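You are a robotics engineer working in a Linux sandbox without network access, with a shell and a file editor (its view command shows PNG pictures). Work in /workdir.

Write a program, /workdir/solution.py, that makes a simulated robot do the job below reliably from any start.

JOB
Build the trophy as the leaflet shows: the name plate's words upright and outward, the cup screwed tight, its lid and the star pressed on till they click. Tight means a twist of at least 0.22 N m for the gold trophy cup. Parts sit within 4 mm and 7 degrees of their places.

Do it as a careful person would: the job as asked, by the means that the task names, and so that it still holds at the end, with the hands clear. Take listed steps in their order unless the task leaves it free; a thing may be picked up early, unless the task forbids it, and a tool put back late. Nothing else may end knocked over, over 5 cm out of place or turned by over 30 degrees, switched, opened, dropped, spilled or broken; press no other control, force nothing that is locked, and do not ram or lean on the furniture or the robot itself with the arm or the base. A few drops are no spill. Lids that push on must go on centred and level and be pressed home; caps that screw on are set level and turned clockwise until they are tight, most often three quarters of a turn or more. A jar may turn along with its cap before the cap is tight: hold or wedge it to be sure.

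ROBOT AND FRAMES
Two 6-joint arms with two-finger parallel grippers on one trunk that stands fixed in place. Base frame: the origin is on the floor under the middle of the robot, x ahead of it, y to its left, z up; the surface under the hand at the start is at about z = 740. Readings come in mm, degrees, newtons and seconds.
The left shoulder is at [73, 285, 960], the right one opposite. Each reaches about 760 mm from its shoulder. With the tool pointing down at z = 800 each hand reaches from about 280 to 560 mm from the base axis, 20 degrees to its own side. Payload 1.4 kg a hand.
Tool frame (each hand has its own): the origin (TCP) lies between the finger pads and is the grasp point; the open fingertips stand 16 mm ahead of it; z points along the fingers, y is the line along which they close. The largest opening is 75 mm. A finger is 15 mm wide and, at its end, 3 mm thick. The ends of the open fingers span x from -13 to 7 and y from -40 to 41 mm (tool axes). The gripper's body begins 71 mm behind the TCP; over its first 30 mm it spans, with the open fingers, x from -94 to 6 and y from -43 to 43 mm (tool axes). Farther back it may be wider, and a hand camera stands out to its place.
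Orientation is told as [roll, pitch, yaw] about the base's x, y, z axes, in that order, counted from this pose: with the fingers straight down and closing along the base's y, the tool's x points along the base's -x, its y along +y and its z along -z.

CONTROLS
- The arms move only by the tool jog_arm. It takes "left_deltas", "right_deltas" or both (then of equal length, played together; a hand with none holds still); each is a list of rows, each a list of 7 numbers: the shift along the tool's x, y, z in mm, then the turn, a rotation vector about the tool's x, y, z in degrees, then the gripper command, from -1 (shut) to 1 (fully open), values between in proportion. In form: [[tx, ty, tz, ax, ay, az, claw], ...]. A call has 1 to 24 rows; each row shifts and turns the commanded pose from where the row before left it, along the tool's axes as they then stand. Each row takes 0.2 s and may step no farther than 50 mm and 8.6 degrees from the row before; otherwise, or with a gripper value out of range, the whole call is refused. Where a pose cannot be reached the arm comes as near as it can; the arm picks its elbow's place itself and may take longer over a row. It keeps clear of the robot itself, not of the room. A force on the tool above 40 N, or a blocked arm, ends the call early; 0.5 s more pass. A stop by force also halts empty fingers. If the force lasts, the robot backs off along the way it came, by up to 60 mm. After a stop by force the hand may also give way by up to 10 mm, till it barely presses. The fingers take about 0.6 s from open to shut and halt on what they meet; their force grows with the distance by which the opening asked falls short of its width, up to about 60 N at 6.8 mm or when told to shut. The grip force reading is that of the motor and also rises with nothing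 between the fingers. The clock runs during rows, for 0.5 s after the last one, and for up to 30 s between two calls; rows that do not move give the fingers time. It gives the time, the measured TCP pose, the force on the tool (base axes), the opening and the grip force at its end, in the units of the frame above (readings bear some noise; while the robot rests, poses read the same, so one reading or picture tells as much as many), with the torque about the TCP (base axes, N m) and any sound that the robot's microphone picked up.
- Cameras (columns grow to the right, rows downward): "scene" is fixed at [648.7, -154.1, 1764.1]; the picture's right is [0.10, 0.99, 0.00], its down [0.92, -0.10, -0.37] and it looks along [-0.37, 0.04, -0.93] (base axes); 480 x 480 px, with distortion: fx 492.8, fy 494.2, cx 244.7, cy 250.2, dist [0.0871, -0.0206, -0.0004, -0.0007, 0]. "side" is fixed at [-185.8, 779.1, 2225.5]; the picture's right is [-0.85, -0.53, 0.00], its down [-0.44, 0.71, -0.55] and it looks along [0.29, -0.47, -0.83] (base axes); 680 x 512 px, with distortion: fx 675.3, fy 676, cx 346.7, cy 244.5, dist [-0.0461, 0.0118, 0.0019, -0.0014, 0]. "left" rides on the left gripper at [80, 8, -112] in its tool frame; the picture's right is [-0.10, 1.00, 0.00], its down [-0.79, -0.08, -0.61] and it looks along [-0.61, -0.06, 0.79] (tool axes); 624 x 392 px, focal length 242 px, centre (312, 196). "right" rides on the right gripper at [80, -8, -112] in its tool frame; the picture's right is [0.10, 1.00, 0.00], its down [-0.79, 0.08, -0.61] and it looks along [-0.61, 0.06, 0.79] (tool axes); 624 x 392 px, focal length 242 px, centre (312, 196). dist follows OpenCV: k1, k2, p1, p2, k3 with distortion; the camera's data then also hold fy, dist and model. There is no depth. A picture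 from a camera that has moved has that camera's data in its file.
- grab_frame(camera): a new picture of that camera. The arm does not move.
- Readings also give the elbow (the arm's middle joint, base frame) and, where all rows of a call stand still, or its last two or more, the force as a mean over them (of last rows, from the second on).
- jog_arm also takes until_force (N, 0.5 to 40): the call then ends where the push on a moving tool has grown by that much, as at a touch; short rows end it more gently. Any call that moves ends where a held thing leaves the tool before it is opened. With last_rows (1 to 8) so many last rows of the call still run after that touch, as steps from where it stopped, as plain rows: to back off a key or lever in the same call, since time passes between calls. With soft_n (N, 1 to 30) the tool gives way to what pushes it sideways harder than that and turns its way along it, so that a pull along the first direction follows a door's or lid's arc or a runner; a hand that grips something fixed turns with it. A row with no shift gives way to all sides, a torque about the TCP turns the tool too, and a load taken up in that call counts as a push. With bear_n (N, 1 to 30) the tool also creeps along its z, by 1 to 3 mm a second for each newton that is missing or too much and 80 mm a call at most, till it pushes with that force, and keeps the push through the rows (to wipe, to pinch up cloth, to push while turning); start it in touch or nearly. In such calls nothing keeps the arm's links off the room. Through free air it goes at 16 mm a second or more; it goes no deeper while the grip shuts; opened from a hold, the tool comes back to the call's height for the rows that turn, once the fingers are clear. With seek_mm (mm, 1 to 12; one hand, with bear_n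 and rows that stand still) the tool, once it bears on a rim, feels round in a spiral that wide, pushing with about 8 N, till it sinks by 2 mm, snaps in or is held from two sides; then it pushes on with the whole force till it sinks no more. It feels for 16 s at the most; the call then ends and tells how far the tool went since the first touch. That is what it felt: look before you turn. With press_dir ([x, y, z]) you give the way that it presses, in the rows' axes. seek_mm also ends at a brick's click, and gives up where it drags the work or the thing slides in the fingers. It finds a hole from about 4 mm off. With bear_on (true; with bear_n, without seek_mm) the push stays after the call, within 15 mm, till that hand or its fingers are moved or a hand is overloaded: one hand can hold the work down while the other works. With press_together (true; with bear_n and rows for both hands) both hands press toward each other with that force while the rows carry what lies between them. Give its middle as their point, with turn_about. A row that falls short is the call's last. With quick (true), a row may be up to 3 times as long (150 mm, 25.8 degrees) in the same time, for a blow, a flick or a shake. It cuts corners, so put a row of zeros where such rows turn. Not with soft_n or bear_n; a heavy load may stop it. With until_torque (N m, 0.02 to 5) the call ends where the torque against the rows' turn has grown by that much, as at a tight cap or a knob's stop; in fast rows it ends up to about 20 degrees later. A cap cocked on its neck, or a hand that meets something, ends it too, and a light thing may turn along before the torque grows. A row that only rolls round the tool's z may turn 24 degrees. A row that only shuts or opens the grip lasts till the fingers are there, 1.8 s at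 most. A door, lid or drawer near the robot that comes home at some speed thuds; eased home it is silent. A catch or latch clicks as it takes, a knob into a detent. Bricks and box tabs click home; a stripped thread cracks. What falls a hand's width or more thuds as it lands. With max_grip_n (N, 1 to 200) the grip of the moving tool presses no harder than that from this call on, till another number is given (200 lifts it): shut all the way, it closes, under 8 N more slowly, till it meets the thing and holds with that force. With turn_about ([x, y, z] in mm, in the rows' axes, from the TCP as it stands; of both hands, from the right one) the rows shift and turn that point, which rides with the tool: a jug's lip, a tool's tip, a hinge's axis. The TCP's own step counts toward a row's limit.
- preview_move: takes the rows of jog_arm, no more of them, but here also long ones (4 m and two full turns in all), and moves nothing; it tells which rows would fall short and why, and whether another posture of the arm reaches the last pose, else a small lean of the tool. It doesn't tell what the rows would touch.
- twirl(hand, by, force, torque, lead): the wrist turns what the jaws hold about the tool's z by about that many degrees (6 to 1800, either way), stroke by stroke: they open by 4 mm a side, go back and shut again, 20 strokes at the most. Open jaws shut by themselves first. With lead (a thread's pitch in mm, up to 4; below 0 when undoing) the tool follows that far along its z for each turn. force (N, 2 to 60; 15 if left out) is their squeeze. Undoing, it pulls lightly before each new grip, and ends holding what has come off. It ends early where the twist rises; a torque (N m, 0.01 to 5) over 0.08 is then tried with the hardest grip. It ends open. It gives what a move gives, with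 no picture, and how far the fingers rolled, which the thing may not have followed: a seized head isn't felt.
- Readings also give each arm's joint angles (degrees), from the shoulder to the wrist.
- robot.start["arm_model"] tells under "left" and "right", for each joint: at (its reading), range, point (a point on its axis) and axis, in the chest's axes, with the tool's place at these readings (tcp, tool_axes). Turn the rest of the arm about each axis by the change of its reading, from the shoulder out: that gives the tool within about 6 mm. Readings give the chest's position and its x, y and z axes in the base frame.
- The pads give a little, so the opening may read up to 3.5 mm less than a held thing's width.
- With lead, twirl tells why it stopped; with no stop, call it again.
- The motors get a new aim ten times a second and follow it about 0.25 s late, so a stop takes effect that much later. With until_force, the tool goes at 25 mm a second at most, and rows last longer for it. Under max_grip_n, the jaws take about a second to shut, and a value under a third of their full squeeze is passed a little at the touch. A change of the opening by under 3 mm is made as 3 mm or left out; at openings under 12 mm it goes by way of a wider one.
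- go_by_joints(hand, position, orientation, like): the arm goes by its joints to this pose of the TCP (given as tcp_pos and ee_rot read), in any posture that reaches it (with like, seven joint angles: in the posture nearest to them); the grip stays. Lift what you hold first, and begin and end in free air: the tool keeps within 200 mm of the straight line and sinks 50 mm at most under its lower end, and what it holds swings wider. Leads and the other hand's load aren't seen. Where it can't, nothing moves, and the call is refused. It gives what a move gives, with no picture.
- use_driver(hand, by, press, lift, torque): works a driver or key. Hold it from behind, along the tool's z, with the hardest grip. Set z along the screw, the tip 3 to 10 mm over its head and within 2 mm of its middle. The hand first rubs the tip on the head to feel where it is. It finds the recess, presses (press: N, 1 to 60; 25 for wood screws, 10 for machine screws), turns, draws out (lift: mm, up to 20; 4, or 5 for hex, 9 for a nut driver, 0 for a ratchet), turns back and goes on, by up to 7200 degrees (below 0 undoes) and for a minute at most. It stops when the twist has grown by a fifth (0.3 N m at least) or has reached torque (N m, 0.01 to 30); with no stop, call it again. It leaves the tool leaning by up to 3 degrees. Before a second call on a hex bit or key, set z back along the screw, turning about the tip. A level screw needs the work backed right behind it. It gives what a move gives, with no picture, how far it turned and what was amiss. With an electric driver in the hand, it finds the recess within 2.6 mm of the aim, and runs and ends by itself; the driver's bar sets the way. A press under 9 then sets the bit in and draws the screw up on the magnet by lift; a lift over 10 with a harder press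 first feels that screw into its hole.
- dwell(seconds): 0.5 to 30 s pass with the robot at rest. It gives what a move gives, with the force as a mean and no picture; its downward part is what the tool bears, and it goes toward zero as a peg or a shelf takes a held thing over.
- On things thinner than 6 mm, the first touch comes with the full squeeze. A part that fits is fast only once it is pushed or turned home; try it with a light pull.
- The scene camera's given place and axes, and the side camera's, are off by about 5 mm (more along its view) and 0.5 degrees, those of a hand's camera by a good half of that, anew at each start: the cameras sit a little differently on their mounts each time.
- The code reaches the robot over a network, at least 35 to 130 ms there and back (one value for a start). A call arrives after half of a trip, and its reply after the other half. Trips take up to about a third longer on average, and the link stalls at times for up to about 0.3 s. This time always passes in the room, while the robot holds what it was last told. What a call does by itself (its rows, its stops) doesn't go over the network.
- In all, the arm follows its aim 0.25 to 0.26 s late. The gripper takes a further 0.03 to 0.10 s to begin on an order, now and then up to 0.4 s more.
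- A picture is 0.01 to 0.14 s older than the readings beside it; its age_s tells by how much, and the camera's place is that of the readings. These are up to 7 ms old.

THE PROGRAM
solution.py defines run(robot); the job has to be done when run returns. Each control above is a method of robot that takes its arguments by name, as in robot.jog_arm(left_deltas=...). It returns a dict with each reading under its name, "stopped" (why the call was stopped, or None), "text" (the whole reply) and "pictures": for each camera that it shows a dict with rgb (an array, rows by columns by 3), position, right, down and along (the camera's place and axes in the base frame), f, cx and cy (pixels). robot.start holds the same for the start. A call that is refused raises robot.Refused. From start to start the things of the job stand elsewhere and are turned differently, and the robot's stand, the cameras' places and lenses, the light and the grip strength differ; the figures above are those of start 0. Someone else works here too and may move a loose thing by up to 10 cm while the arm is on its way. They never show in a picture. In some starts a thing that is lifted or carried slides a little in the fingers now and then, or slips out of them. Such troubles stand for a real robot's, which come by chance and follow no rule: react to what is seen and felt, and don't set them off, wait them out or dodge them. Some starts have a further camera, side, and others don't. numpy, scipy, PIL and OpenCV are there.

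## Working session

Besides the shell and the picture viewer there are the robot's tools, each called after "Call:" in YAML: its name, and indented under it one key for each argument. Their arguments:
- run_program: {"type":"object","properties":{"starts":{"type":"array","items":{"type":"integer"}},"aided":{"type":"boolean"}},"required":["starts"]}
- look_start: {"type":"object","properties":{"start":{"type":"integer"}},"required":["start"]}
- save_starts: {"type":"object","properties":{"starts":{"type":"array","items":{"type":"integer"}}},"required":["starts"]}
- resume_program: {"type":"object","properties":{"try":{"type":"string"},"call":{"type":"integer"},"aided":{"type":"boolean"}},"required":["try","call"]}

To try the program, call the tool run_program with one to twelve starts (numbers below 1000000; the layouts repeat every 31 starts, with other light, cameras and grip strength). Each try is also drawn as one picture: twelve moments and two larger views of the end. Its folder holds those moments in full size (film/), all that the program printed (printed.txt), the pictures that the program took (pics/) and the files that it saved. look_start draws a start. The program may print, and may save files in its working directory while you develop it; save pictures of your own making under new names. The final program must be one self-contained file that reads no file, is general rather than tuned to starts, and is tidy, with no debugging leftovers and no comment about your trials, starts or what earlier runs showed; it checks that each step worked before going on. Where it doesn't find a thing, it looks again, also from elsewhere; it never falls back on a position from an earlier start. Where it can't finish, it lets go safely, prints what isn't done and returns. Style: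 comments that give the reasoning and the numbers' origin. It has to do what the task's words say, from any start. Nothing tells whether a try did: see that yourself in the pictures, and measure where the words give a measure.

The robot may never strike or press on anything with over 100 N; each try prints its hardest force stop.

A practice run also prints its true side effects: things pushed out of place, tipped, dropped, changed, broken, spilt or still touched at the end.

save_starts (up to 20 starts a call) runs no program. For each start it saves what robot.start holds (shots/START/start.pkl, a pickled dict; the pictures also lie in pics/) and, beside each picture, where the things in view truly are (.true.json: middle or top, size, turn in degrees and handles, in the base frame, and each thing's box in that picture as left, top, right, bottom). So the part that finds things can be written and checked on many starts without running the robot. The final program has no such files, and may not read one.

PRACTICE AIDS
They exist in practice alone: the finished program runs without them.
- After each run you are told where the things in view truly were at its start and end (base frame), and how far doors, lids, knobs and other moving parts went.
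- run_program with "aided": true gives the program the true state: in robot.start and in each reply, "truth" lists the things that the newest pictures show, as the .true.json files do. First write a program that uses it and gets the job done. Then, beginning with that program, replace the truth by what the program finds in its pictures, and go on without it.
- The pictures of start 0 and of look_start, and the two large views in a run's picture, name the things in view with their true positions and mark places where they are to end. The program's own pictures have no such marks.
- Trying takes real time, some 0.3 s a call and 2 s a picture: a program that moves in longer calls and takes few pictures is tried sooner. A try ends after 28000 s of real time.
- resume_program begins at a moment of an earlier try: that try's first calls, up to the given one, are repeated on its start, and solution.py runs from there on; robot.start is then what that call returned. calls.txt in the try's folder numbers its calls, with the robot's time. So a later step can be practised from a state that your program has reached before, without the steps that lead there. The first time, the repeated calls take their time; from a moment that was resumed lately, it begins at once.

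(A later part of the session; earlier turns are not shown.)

Call:
run_program:
  starts: [3100,3103,3104,3106,3108,3109,3110,3111,3113,3114,3117,3118]
  aided: true

```text
start 3100: the program ran to its end; ended at 1104 s after 616 calls; force stops 0; side effects: none; picture: runs/080_start3100/film.png
truly, at the start (base frame, mm): trophy base middle [336.0, -165.0, 824.0], turned -98.0 degrees; silver name plate middle [467.0, 98.0, 763.0], turned -94.0 degrees; white marble drum middle [492.0, -93.0, 749.0], turned -76.0 degrees; gold column dish middle [357.0, -427.0, 746.0], turned -138.0 degrees; blue column middle [388.0, -14.0, 775.0], turned -54.0 degrees; silver column top middle [494.0, -198.0, 748.0], turned 39.0 degrees; gold cup stem middle [370.0, 119.0, 754.0], turned 31.0 degrees; gold trophy cup middle [231.0, -478.0, 769.0], turned -164.0 degrees; gold cup lid middle [263.0, -345.0, 755.0], turned -144.0 degrees; red star middle [226.0, 285.0, 746.0], turned -9.0 degrees; parts stand middle [466.0, 73.0, 747.0], turned -94.0 degrees; leaflet middle [663.0, -20.0, 873.0], turned -90.0 degrees
truly, at the end (base frame, mm): trophy base middle [300.0, -164.0, 824.0], turned 122.0 degrees; silver name plate middle [337.0, -140.0, 764.0], turned 122.0 degrees; white marble drum middle [297.0, -166.0, 779.0], turned -165.0 degrees; gold column dish middle [298.0, -165.0, 794.0], turned -166.0 degrees; blue column middle [297.0, -165.0, 827.0], turned -163.0 degrees; silver column top middle [297.0, -165.0, 863.0], turned -43.0 degrees; gold cup stem middle [297.0, -165.0, 885.0], turned -98.0 degrees; gold trophy cup middle [297.0, -166.0, 928.0], turned -38.0 degrees; gold cup lid middle [297.0, -166.0, 966.0], turned -51.0 degrees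; red star middle [297.0, -166.0, 998.0], turned -58.0 degrees
ALL DONE

start 3103: the program ran to its end; ended at 1535 s after 938 calls; force stops 0; side effects: none; picture: runs/080_start3103/film.png
truly, at the start (base frame, mm): trophy base middle [511.0, 77.0, 824.0], turned 71.0 degrees; silver name plate middle [656.0, 66.0, 763.0], turned -67.0 degrees; white marble drum middle [535.0, -41.0, 749.0], turned 146.0 degrees; gold column dish middle [569.0, -242.0, 746.0], turned -12.0 degrees; blue column middle [426.0, 220.0, 775.0], turned 158.0 degrees; silver column top middle [546.0, -432.0, 748.0], turned -72.0 degrees; gold cup stem middle [417.0, 288.0, 754.0], turned 175.0 degrees; gold trophy cup middle [409.0, -118.0, 769.0], turned 80.0 degrees; gold cup lid middle [653.0, -246.0, 755.0], turned 17.0 degrees; red star middle [501.0, 229.0, 746.0], turned -135.0 degrees; parts stand middle [667.0, 43.0, 747.0], turned -67.0 degrees
truly, at the end (base frame, mm): trophy base middle [392.0, -294.0, 824.0], turned -109.0 degrees; silver name plate middle [350.0, -280.0, 764.0], turned -109.0 degrees; white marble drum middle [394.0, -295.0, 779.0], turned 96.0 degrees; gold column dish middle [394.0, -294.0, 794.0], turned -45.0 degrees; blue column middle [394.0, -294.0, 827.0], turned 59.0 degrees; silver column top middle [394.0, -294.0, 864.0], turned -98.0 degrees; gold cup stem middle [394.0, -294.0, 885.0], turned 54.0 degrees; gold trophy cup middle [395.0, -295.0, 928.0], turned -176.0 degrees; gold cup lid middle [395.0, -295.0, 967.0], turned 16.0 degrees; red star middle [395.0, -295.0, 998.0], turned 71.0 degrees
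ALL DONE

start 3104: the program ran to its end; ended at 1181 s after 668 calls; force stops 0; side effects: none; picture: runs/080_start3104/film.png
truly, at the start (base frame, mm): trophy base middle [280.0, -112.0, 824.0], turned -68.0 degrees; silver name plate middle [452.0, 154.0, 763.0], turned -88.0 degrees; white marble drum middle [384.0, 172.0, 749.0], turned 93.0 degrees; gold column dish middle [462.0, -328.0, 746.0], turned -117.0 degrees; blue column middle [265.0, 433.0, 775.0], turned 2.0 degrees; silver column top middle [451.0, -88.0, 748.0], turned 149.0 degrees; gold cup stem middle [216.0, 178.0, 754.0], turned -50.0 degrees; gold trophy cup middle [401.0, -167.0, 769.0], turned -88.0 degrees; gold cup lid middle [330.0, 5.0, 755.0], turned 27.0 degrees; red star middle [468.0, 3.0, 746.0], turned 60.0 degrees; parts stand middle [454.0, 129.0, 747.0], turned -88.0 degrees; leaflet middle [646.0, -21.0, 873.0], turned -88.0 degrees
truly, at the end (base frame, mm): trophy base middle [291.0, -120.0, 824.0], turned 126.0 degrees; silver name plate middle [328.0, -94.0, 764.0], turned 126.0 degrees; white marble drum middle [289.0, -121.0, 779.0], turned 39.0 degrees; gold column dish middle [289.0, -122.0, 794.0], turned -143.0 degrees; blue column middle [289.0, -122.0, 827.0], turned 167.0 degrees; silver column top middle [289.0, -122.0, 864.0], turned 87.0 degrees; gold cup stem middle [289.0, -122.0, 885.0], turned 23.0 degrees; gold trophy cup middle [289.0, -121.0, 928.0], turned 20.0 degrees; gold cup lid middle [289.0, -121.0, 966.0], turned 32.0 degrees; red star middle [289.0, -121.0, 998.0], turned -52.0 degrees; parts stand middle [452.0, 129.0, 747.0], turned -88.0 degrees
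ALL DONE

start 3106: the program ran to its end; ended at 1408 s after 762 calls; force stops 0; side effects: none; picture: runs/080_start3106/film.png
truly, at the start (base frame, mm): trophy base middle [512.0, -230.0, 824.0], turned 1.0 degrees; silver name plate middle [549.0, -47.0, 763.0], turned -66.0 degrees; white marble drum middle [460.0, 166.0, 749.0], turned -95.0 degrees; gold column dish middle [481.0, -345.0, 746.0], turned 18.0 degrees; blue column middle [331.0, -42.0, 775.0], turned -104.0 degrees; silver column top middle [445.0, -465.0, 748.0], turned -33.0 degrees; gold cup stem middle [354.0, 62.0, 754.0], turned 65.0 degrees; gold trophy cup middle [456.0, -56.0, 769.0], turned -102.0 degrees; gold cup lid middle [378.0, -211.0, 755.0], turned -113.0 degrees; red star middle [447.0, 56.0, 746.0], turned 156.0 degrees; parts stand middle [559.0, -70.0, 747.0], turned -66.0 degrees
truly, at the end (base frame, mm): trophy base middle [289.0, 172.0, 824.0], turned -122.0 degrees; silver name plate middle [252.0, 194.0, 764.0], turned -122.0 degrees; white marble drum middle [291.0, 170.0, 779.0], turned 177.0 degrees; gold column dish middle [292.0, 170.0, 794.0], turned -43.0 degrees; blue column middle [292.0, 170.0, 827.0], turned 175.0 degrees; silver column top middle [292.0, 171.0, 864.0], turned -34.0 degrees; gold cup stem middle [292.0, 171.0, 885.0], turned -40.0 degrees; gold trophy cup middle [291.0, 171.0, 928.0], turned -20.0 degrees; gold cup lid middle [291.0, 171.0, 967.0], turned -55.0 degrees; red star middle [291.0, 171.0, 998.0], turned -123.0 degrees
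ALL DONE

start 3108: the program ran to its end; ended at 1297 s after 726 calls; force stops 0; side effects: none; picture: runs/080_start3108/film.png
truly, at the start (base frame, mm): trophy base middle [316.0, -122.0, 824.0], turned 13.0 degrees; silver name plate middle [580.0, 2.0, 763.0], turned -71.0 degrees; white marble drum middle [336.0, 79.0, 749.0], turned 4.0 degrees; gold column dish middle [489.0, -349.0, 746.0], turned -119.0 degrees; blue column middle [456.0, 321.0, 775.0], turned 109.0 degrees; silver column top middle [361.0, -422.0, 748.0], turned -136.0 degrees; gold cup stem middle [448.0, -67.0, 754.0], turned 97.0 degrees; gold trophy cup middle [464.0, -247.0, 769.0], turned 40.0 degrees; gold cup lid middle [614.0, -383.0, 755.0], turned -8.0 degrees; red star middle [567.0, -265.0, 746.0], turned -158.0 degrees; parts stand middle [589.0, -21.0, 747.0], turned -71.0 degrees
truly, at the end (base frame, mm): trophy base middle [315.0, -161.0, 824.0], turned 125.0 degrees; silver name plate middle [351.0, -135.0, 764.0], turned 125.0 degrees; white marble drum middle [313.0, -162.0, 779.0], turned -111.0 degrees; gold column dish middle [313.0, -162.0, 794.0], turned 180.0 degrees; blue column middle [314.0, -162.0, 827.0], turned -57.0 degrees; silver column top middle [313.0, -163.0, 864.0], turned 176.0 degrees; gold cup stem middle [313.0, -163.0, 885.0], turned -2.0 degrees; gold trophy cup middle [313.0, -163.0, 928.0], turned 131.0 degrees; gold cup lid middle [313.0, -163.0, 967.0], turned 16.0 degrees; red star middle [313.0, -163.0, 998.0], turned -52.0 degrees
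ALL DONE

start 3109: the program ran to its end; ended at 1380 s after 789 calls; force stops 0; side effects: none; picture: runs/080_start3109/film.png
truly, at the start (base frame, mm): trophy base middle [412.0, 34.0, 824.0], turned 174.0 degrees; silver name plate middle [661.0, 16.0, 763.0], turned -73.0 degrees; white marble drum middle [446.0, -225.0, 749.0], turned 159.0 degrees; gold column dish middle [562.0, -49.0, 746.0], turned -163.0 degrees; blue column middle [575.0, 187.0, 775.0], turned -39.0 degrees; silver column top middle [565.0, -454.0, 748.0], turned -41.0 degrees; gold cup stem middle [465.0, -87.0, 754.0], turned 45.0 degrees; gold trophy cup middle [576.0, -311.0, 769.0], turned 152.0 degrees; gold cup lid middle [664.0, -156.0, 755.0], turned 167.0 degrees; red star middle [498.0, 219.0, 746.0], turned -85.0 degrees; parts stand middle [669.0, -8.0, 747.0], turned -73.0 degrees
truly, at the end (base frame, mm): trophy base middle [397.0, -402.0, 824.0], turned 74.0 degrees; silver name plate middle [440.0, -414.0, 764.0], turned 74.0 degrees; white marble drum middle [394.0, -401.0, 779.0], turned -52.0 degrees; gold column dish middle [394.0, -401.0, 794.0], turned -33.0 degrees; blue column middle [394.0, -402.0, 827.0], turned 54.0 degrees; silver column top middle [394.0, -401.0, 864.0], turned 131.0 degrees; gold cup stem middle [394.0, -401.0, 885.0], turned 166.0 degrees; gold trophy cup middle [394.0, -401.0, 928.0], turned 107.0 degrees; gold cup lid middle [394.0, -401.0, 967.0], turned 141.0 degrees; red star middle [394.0, -401.0, 998.0], turned -107.0 degrees
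ALL DONE

start 3110: the program ran to its end; ended at 1598 s after 894 calls; force stops 0; side effects: none; picture: runs/080_start3110/film.png
truly, at the start (base frame, mm): trophy base middle [545.0, -64.0, 824.0], turned -177.0 degrees; silver name plate middle [635.0, 188.0, 763.0], turned -92.0 degrees; white marble drum middle [395.0, 49.0, 749.0], turned 31.0 degrees; gold column dish middle [401.0, -56.0, 746.0], turned 87.0 degrees; blue column middle [438.0, 237.0, 775.0], turned 73.0 degrees; silver column top middle [525.0, -343.0, 748.0], turned 171.0 degrees; gold cup stem middle [499.0, 141.0, 754.0], turned 50.0 degrees; gold trophy cup middle [550.0, 66.0, 769.0], turned 164.0 degrees; gold cup lid middle [511.0, -221.0, 755.0], turned -90.0 degrees; red star middle [584.0, 316.0, 746.0], turned 112.0 degrees; parts stand middle [635.0, 163.0, 747.0], turned -92.0 degrees
truly, at the end (base frame, mm): trophy base middle [401.0, -305.0, 824.0], turned 95.0 degrees; silver name plate middle [445.0, -301.0, 764.0], turned 95.0 degrees; white marble drum middle [398.0, -306.0, 779.0], turned -99.0 degrees; gold column dish middle [398.0, -306.0, 794.0], turned -32.0 degrees; blue column middle [398.0, -306.0, 827.0], turned -96.0 degrees; silver column top middle [398.0, -306.0, 864.0], turned 64.0 degrees; gold cup stem middle [398.0, -306.0, 885.0], turned -121.0 degrees; gold trophy cup middle [398.0, -306.0, 928.0], turned 141.0 degrees; gold cup lid middle [398.0, -306.0, 967.0], turned -84.0 degrees; red star middle [398.0, -306.0, 998.0], turned -85.0 degrees
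ALL DONE

start 3111: the program ran to its end; ended at 1247 s after 706 calls; force stops 0; side effects: none; picture: runs/080_start3111/film.png
truly, at the start (base frame, mm): trophy base middle [351.0, -21.0, 824.0], turned -94.0 degrees; silver name plate middle [463.0, 231.0, 763.0], turned -79.0 degrees; white marble drum middle [339.0, 208.0, 749.0], turned 169.0 degrees; gold column dish middle [345.0, 124.0, 746.0], turned -174.0 degrees; blue column middle [555.0, 380.0, 775.0], turned -74.0 degrees; silver column top middle [448.0, -308.0, 748.0], turned -82.0 degrees; gold cup stem middle [412.0, 78.0, 754.0], turned 63.0 degrees; gold trophy cup middle [552.0, -168.0, 769.0], turned -141.0 degrees; gold cup lid middle [488.0, 68.0, 755.0], turned 138.0 degrees; red star middle [221.0, 28.0, 746.0], turned 63.0 degrees; parts stand middle [469.0, 206.0, 747.0], turned -79.0 degrees
truly, at the end (base frame, mm): trophy base middle [318.0, -182.0, 824.0], turned 116.0 degrees; silver name plate middle [358.0, -163.0, 764.0], turned 116.0 degrees; white marble drum middle [316.0, -183.0, 779.0], turned 42.0 degrees; gold column dish middle [316.0, -183.0, 794.0], turned 60.0 degrees; blue column middle [316.0, -183.0, 827.0], turned 125.0 degrees; silver column top middle [316.0, -184.0, 864.0], turned -154.0 degrees; gold cup stem middle [316.0, -184.0, 885.0], turned -59.0 degrees; gold trophy cup middle [316.0, -183.0, 928.0], turned -72.0 degrees; gold cup lid middle [316.0, -183.0, 966.0], turned 99.0 degrees; red star middle [316.0, -183.0, 998.0], turned -62.0 degrees; parts stand middle [469.0, 206.0, 747.0], turned -79.0 degrees
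ALL DONE

start 3113: the program ran to its end; ended at 1238 s after 731 calls; force stops 0; side effects: none; picture: runs/080_start3113/film.png
truly, at the start (base frame, mm): trophy base middle [587.0, 61.0, 824.0], turned -32.0 degrees; silver name plate middle [577.0, 260.0, 763.0], turned -88.0 degrees; white marble drum middle [483.0, 336.0, 749.0], turned 107.0 degrees; gold column dish middle [548.0, -61.0, 746.0], turned 89.0 degrees; blue column middle [475.0, 133.0, 775.0], turned 23.0 degrees; silver column top middle [560.0, -187.0, 748.0], turned -173.0 degrees; gold cup stem middle [351.0, 108.0, 754.0], turned 27.0 degrees; gold trophy cup middle [388.0, -242.0, 769.0], turned 19.0 degrees; gold cup lid middle [572.0, -286.0, 755.0], turned -120.0 degrees; red star middle [677.0, 272.0, 746.0], turned -20.0 degrees; parts stand middle [578.0, 235.0, 747.0], turned -88.0 degrees
truly, at the end (base frame, mm): trophy base middle [367.0, -431.0, 824.0], turned 73.0 degrees; silver name plate middle [410.0, -443.0, 764.0], turned 73.0 degrees; white marble drum middle [365.0, -430.0, 779.0], turned -91.0 degrees; gold column dish middle [365.0, -430.0, 794.0], turned -48.0 degrees; blue column middle [365.0, -430.0, 827.0], turned -164.0 degrees; silver column top middle [365.0, -430.0, 864.0], turned 55.0 degrees; gold cup stem middle [365.0, -430.0, 885.0], turned -127.0 degrees; gold trophy cup middle [365.0, -430.0, 928.0], turned 83.0 degrees; gold cup lid middle [365.0, -430.0, 967.0], turned -138.0 degrees; red star middle [365.0, -430.0, 998.0], turned -108.0 degrees
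ALL DONE

start 3114: the program ran to its end; ended at 1299 s after 699 calls; force stops 0; side effects: tr cup is still touched; picture: runs/080_start3114/film.png
truly, at the start (base frame, mm): trophy base middle [456.0, -114.0, 824.0], turned 177.0 degrees; silver name plate middle [467.0, 117.0, 763.0], turned -78.0 degrees; white marble drum middle [421.0, 256.0, 749.0], turned -167.0 degrees; gold column dish middle [259.0, -124.0, 746.0], turned -162.0 degrees; blue column middle [551.0, 202.0, 775.0], turned 79.0 degrees; silver column top middle [268.0, 60.0, 748.0], turned 138.0 degrees; gold cup stem middle [388.0, -2.0, 754.0], turned 80.0 degrees; gold trophy cup middle [421.0, -275.0, 769.0], turned 95.0 degrees; gold cup lid middle [290.0, -35.0, 755.0], turned 165.0 degrees; red star middle [350.0, 105.0, 746.0], turned -3.0 degrees; parts stand middle [472.0, 92.0, 747.0], turned -78.0 degrees
truly, at the end (base frame, mm): trophy base middle [287.0, 204.0, 824.0], turned -16.0 degrees; silver name plate middle [276.0, 162.0, 764.0], turned -16.0 degrees; white marble drum middle [287.0, 206.0, 779.0], turned 174.0 degrees; gold column dish middle [288.0, 206.0, 794.0], turned -116.0 degrees; blue column middle [288.0, 206.0, 827.0], turned 64.0 degrees; silver column top middle [288.0, 206.0, 864.0], turned 166.0 degrees; gold cup stem middle [288.0, 207.0, 886.0], turned 92.0 degrees; gold trophy cup middle [167.0, 147.0, 760.0], turned 156.0 degrees; gold cup lid middle [359.0, -94.0, 755.0], turned 154.0 degrees; red star middle [389.0, 146.0, 746.0], turned -28.0 degrees
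experiment>attempt Trouble('too many mishaps')

start 3117: the program ran to its end; ended at 1123 s after 651 calls; force stops 0; side effects: none; picture: runs/080_start3117/film.png
truly, at the start (base frame, mm): trophy base middle [477.0, 128.0, 824.0], turned -156.0 degrees; silver name plate middle [653.0, 97.0, 763.0], turned -85.0 degrees; white marble drum middle [557.0, -145.0, 749.0], turned 118.0 degrees; gold column dish middle [647.0, -239.0, 746.0], turned -113.0 degrees; blue column middle [434.0, -69.0, 775.0], turned 155.0 degrees; silver column top middle [356.0, -50.0, 748.0], turned 136.0 degrees; gold cup stem middle [539.0, -72.0, 754.0], turned -162.0 degrees; gold trophy cup middle [343.0, -408.0, 769.0], turned 51.0 degrees; gold cup lid middle [440.0, -358.0, 755.0], turned 145.0 degrees; red star middle [323.0, 29.0, 746.0], turned -142.0 degrees; parts stand middle [656.0, 72.0, 747.0], turned -85.0 degrees
truly, at the end (base frame, mm): trophy base middle [352.0, -179.0, 824.0], turned 120.0 degrees; silver name plate middle [390.0, -156.0, 764.0], turned 120.0 degrees; white marble drum middle [349.0, -180.0, 779.0], turned 43.0 degrees; gold column dish middle [349.0, -180.0, 794.0], turned -164.0 degrees; blue column middle [350.0, -180.0, 827.0], turned 72.0 degrees; silver column top middle [350.0, -180.0, 863.0], turned 21.0 degrees; gold cup stem middle [350.0, -180.0, 885.0], turned 90.0 degrees; gold trophy cup middle [350.0, -180.0, 928.0], turned 159.0 degrees; gold cup lid middle [350.0, -180.0, 966.0], turned 174.0 degrees; red star middle [350.0, -180.0, 998.0], turned -60.0 degrees
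ALL DONE

start 3118: the program ran to its end; ended at 1158 s after 650 calls; force stops 0; side effects: none; picture: runs/080_start3118/film.png
truly, at the start (base frame, mm): trophy base middle [387.0, 1.0, 824.0], turned 148.0 degrees; silver name plate middle [560.0, 271.0, 763.0], turned -89.0 degrees; white marble drum middle [405.0, 115.0, 749.0], turned 3.0 degrees; gold column dish middle [525.0, -67.0, 746.0], turned 88.0 degrees; blue column middle [415.0, 233.0, 775.0], turned 74.0 degrees; silver column top middle [541.0, -202.0, 748.0], turned -116.0 degrees; gold cup stem middle [616.0, 64.0, 754.0], turned -27.0 degrees; gold trophy cup middle [510.0, 38.0, 769.0], turned 5.0 degrees; gold cup lid middle [437.0, -269.0, 755.0], turned 121.0 degrees; red star middle [356.0, 412.0, 746.0], turned -122.0 degrees
truly, at the end (base frame, mm): trophy base middle [300.0, -151.0, 824.0], turned 121.0 degrees; silver name plate middle [338.0, -128.0, 764.0], turned 121.0 degrees; white marble drum middle [298.0, -152.0, 779.0], turned -103.0 degrees; gold column dish middle [298.0, -152.0, 794.0], turned -5.0 degrees; blue column middle [299.0, -152.0, 827.0], turned -75.0 degrees; silver column top middle [298.0, -152.0, 864.0], turned 168.0 degrees; gold cup stem middle [298.0, -152.0, 886.0], turned 169.0 degrees; gold trophy cup middle [298.0, -152.0, 929.0], turned -124.0 degrees; gold cup lid middle [298.0, -152.0, 967.0], turned 148.0 degrees; red star middle [298.0, -152.0, 999.0], turned -57.0 degrees; parts stand middle [559.0, 246.0, 747.0], turned -89.0 degrees
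ALL DONE
```

```bash
cd /workdir && grep -A1 Mishap runs/080_*/dbg.txt | grep -v '^--' | sed 's/runs.080_start//; s/.dbg.txt//; s/; the commanded pose is now the measured one//' | paste - - | cut -c1-210; grep -n "stock\|rests\|  move\|  pass\|truth" runs/080_start3114/dbg.txt | tail -22 | cut -c1-130;  ls runs/080_start3114/pics | grep png | tail -12 | tr '\n' ' '
```

```text
3103:[817] Mishap: the star does not go in.	3103-[817]  fit_star>find_hole
3106:[69] Mishap: the right arm stopped: stopped in row 10 (right hand): the held thing left the tool.	3106-[69]  insert_plate>turn_base_for_plate>move>set_down>travel>swing>_traced>follow>send
3106:[199] Mishap: the dish is not where it was.	3106-[199]  thread>bring>fetch>locate
3106:[291] Mishap: the right arm stopped: stopped in row 10 (right hand): the held thing left the tool.	3106-[291]  thread>bring>relay>lay>move>set_down>travel>swing>_traced>follow>send
3108:[334] Mishap: the right arm stopped: stopped in row 6 (right hand): the held thing left the tool.	3108-[334]  place_cup>bring>travel>swing>_traced>follow>send
3109:[297] Mishap: the column is not where it was.	3109-[297]  place_column>bring>relay>lay>move>fetch>locate
3110:[385] Mishap: the cup is not where it was.	3110-[385]  place_cup>bring>fetch>locate
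3110:[412] Mishap: the right arm stopped: stopped in row 10 (right hand): the held thing left the tool.	3110-[412]  place_cup>bring>travel>swing>_traced>follow>send
3110:[443] Mishap: the fingers did not close on the cup as they should.	3110-[443]  place_cup>bring>fetch>close_on
3110:[478] Mishap: the right arm cannot reach that far.	3110-[478]  place_cup>bring>travel
3110:[500] Mishap: the cup is not where it was.	3110-[500]  recover>put_away>lay>move>set_down>locate
3111:[76] Mishap: the base is not where it was.	3111-[76]  insert_plate>turn_base_for_plate>move>set_down>locate
3113:[382] Mishap: the cup is not where it was.	3113-[382]  place_cup>bring>fetch>locate
3114:[227] Mishap: the left arm stopped: stopped in row 7 (left hand): the held thing left the tool.	3114-[227]  thread>bring>travel>swing>_traced>follow>send
3114:[347] Mishap: the left arm stopped: stopped in row 10 (left hand): the held thing left the tool.	3114-[347]  place_cup>bring>travel>swing>_traced>follow>send
3114:[388] Mishap: the right arm cannot reach that far.	3114-[388]  place_cup>bring>hand_over>travel
3114:[464] Mishap: the left arm stopped: stopped in row 13 (left hand): the held thing left the tool.	3114-[464]  place_cup>bring>travel>swing>_traced>follow>send
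3114:[512] Mishap: not to be found: cup.	3114-[512]  recover>take_stock
3114:[557] Mishap: not to be found: cup.	3114-[557]  recover>take_stock
3114:[602] Mishap: not to be found: cup.	3114-[602]  recover>take_stock
3114:[647] Mishap: not to be found: cup.	3114-[647]  recover>take_stock
3114:[692] Mishap: not to be found: cup.	3114-[692]  recover>take_stock
359:[557]     stock ['cup'] {}
361:[557]  recover>take_stock
362:[558]   truth base [287.0, 204.0, 824.0] y-16 t0 | plate [276.0, 162.0, 764.0] y-16 t0 | drum [287.0, 206.0, 779.0] y174 t0 | 
377:[569]     stock ['cup'] {}
384:[576]     stock ['cup'] {}
399:[589]     stock ['cup'] {}
414:[602]     stock ['cup'] {}
416:[602]  recover>take_stock
417:[603]   truth base [287.0, 204.0, 824.0] y-16 t0 | plate [276.0, 162.0, 764.0] y-16 t0 | drum [287.0, 206.0, 779.0] y174 t0 | 
432:[614]     stock ['cup'] {}
439:[621]     stock ['cup'] {}
454:[634]     stock ['cup'] {}
469:[647]     stock ['cup'] {}
471:[647]  recover>take_stock
472:[648]   truth base [287.0, 204.0, 824.0] y-16 t0 | plate [276.0, 162.0, 764.0] y-16 t0 | drum [287.0, 206.0, 779.0] y174 t0 | 
487:[659]     stock ['cup'] {}
494:[666]     stock ['cup'] {}
509:[679]     stock ['cup'] {}
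524:[692]     stock ['cup'] {}
526:[692]  recover>take_stock
527:[693]   truth base [287.0, 204.0, 824.0] y-16 t0 | plate [276.0, 162.0, 764.0] y-16 t0 | drum [287.0, 206.0, 779.0] y174 t0 | 
529:[699]   truth base [287.0, 204.0, 824.0] y-16 t0 | plate [276.0, 162.0, 764.0] y-16 t0 | cup [167.0, 147.0, 760.0] y156 t46 | 
722_left.png 724_left.png 726_left.png 729_left.png 731_left.png 736_right.png 738_right.png 740_right.png 742_right.png 744_right.png 745_scene.png 751_scene.png 
```

View /workdir/runs/080_start3114/film.png

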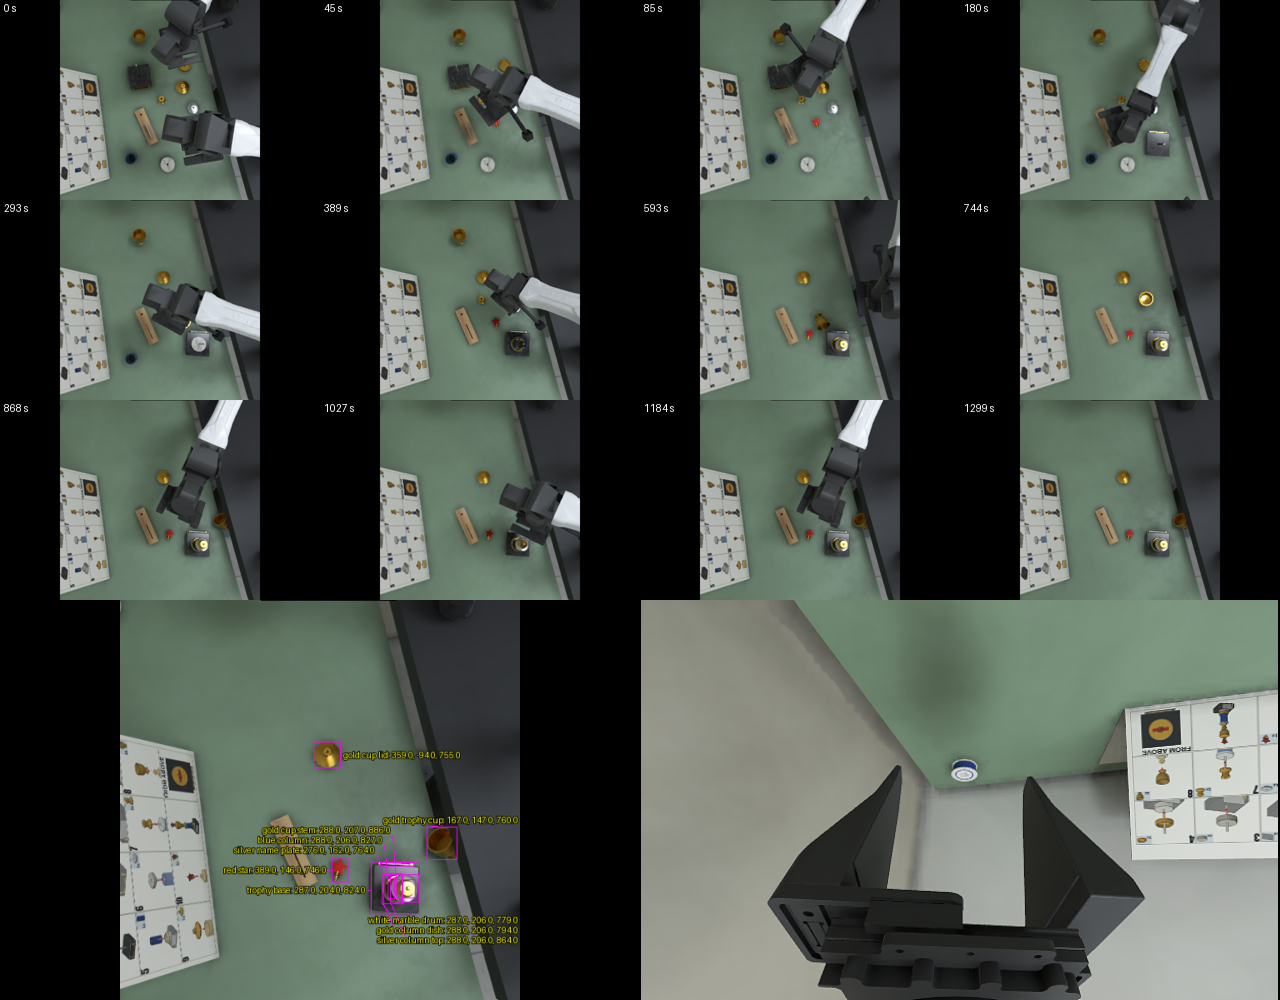

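```bash
cd /workdir; wc -l src/*.py; ls runs | tail -15
```

```text
   154 src/a_geo.py
   162 src/b_shapes.py
    76 src/c_parts.py
   201 src/d_view.py
   250 src/e_find.py
   202 src/f_arm.py
   163 src/g_room.py
   406 src/h_bench.py
   437 src/i_hands.py
   485 src/j_job.py
    13 src/z_run.py
  2549 total
078_start2045
079_start2016
079_start2034
080_start3100
080_start3103
080_start3104
080_start3106
080_start3108
080_start3109
080_start3110
080_start3111
080_start3113
080_start3114
080_start3117
080_start3118
```

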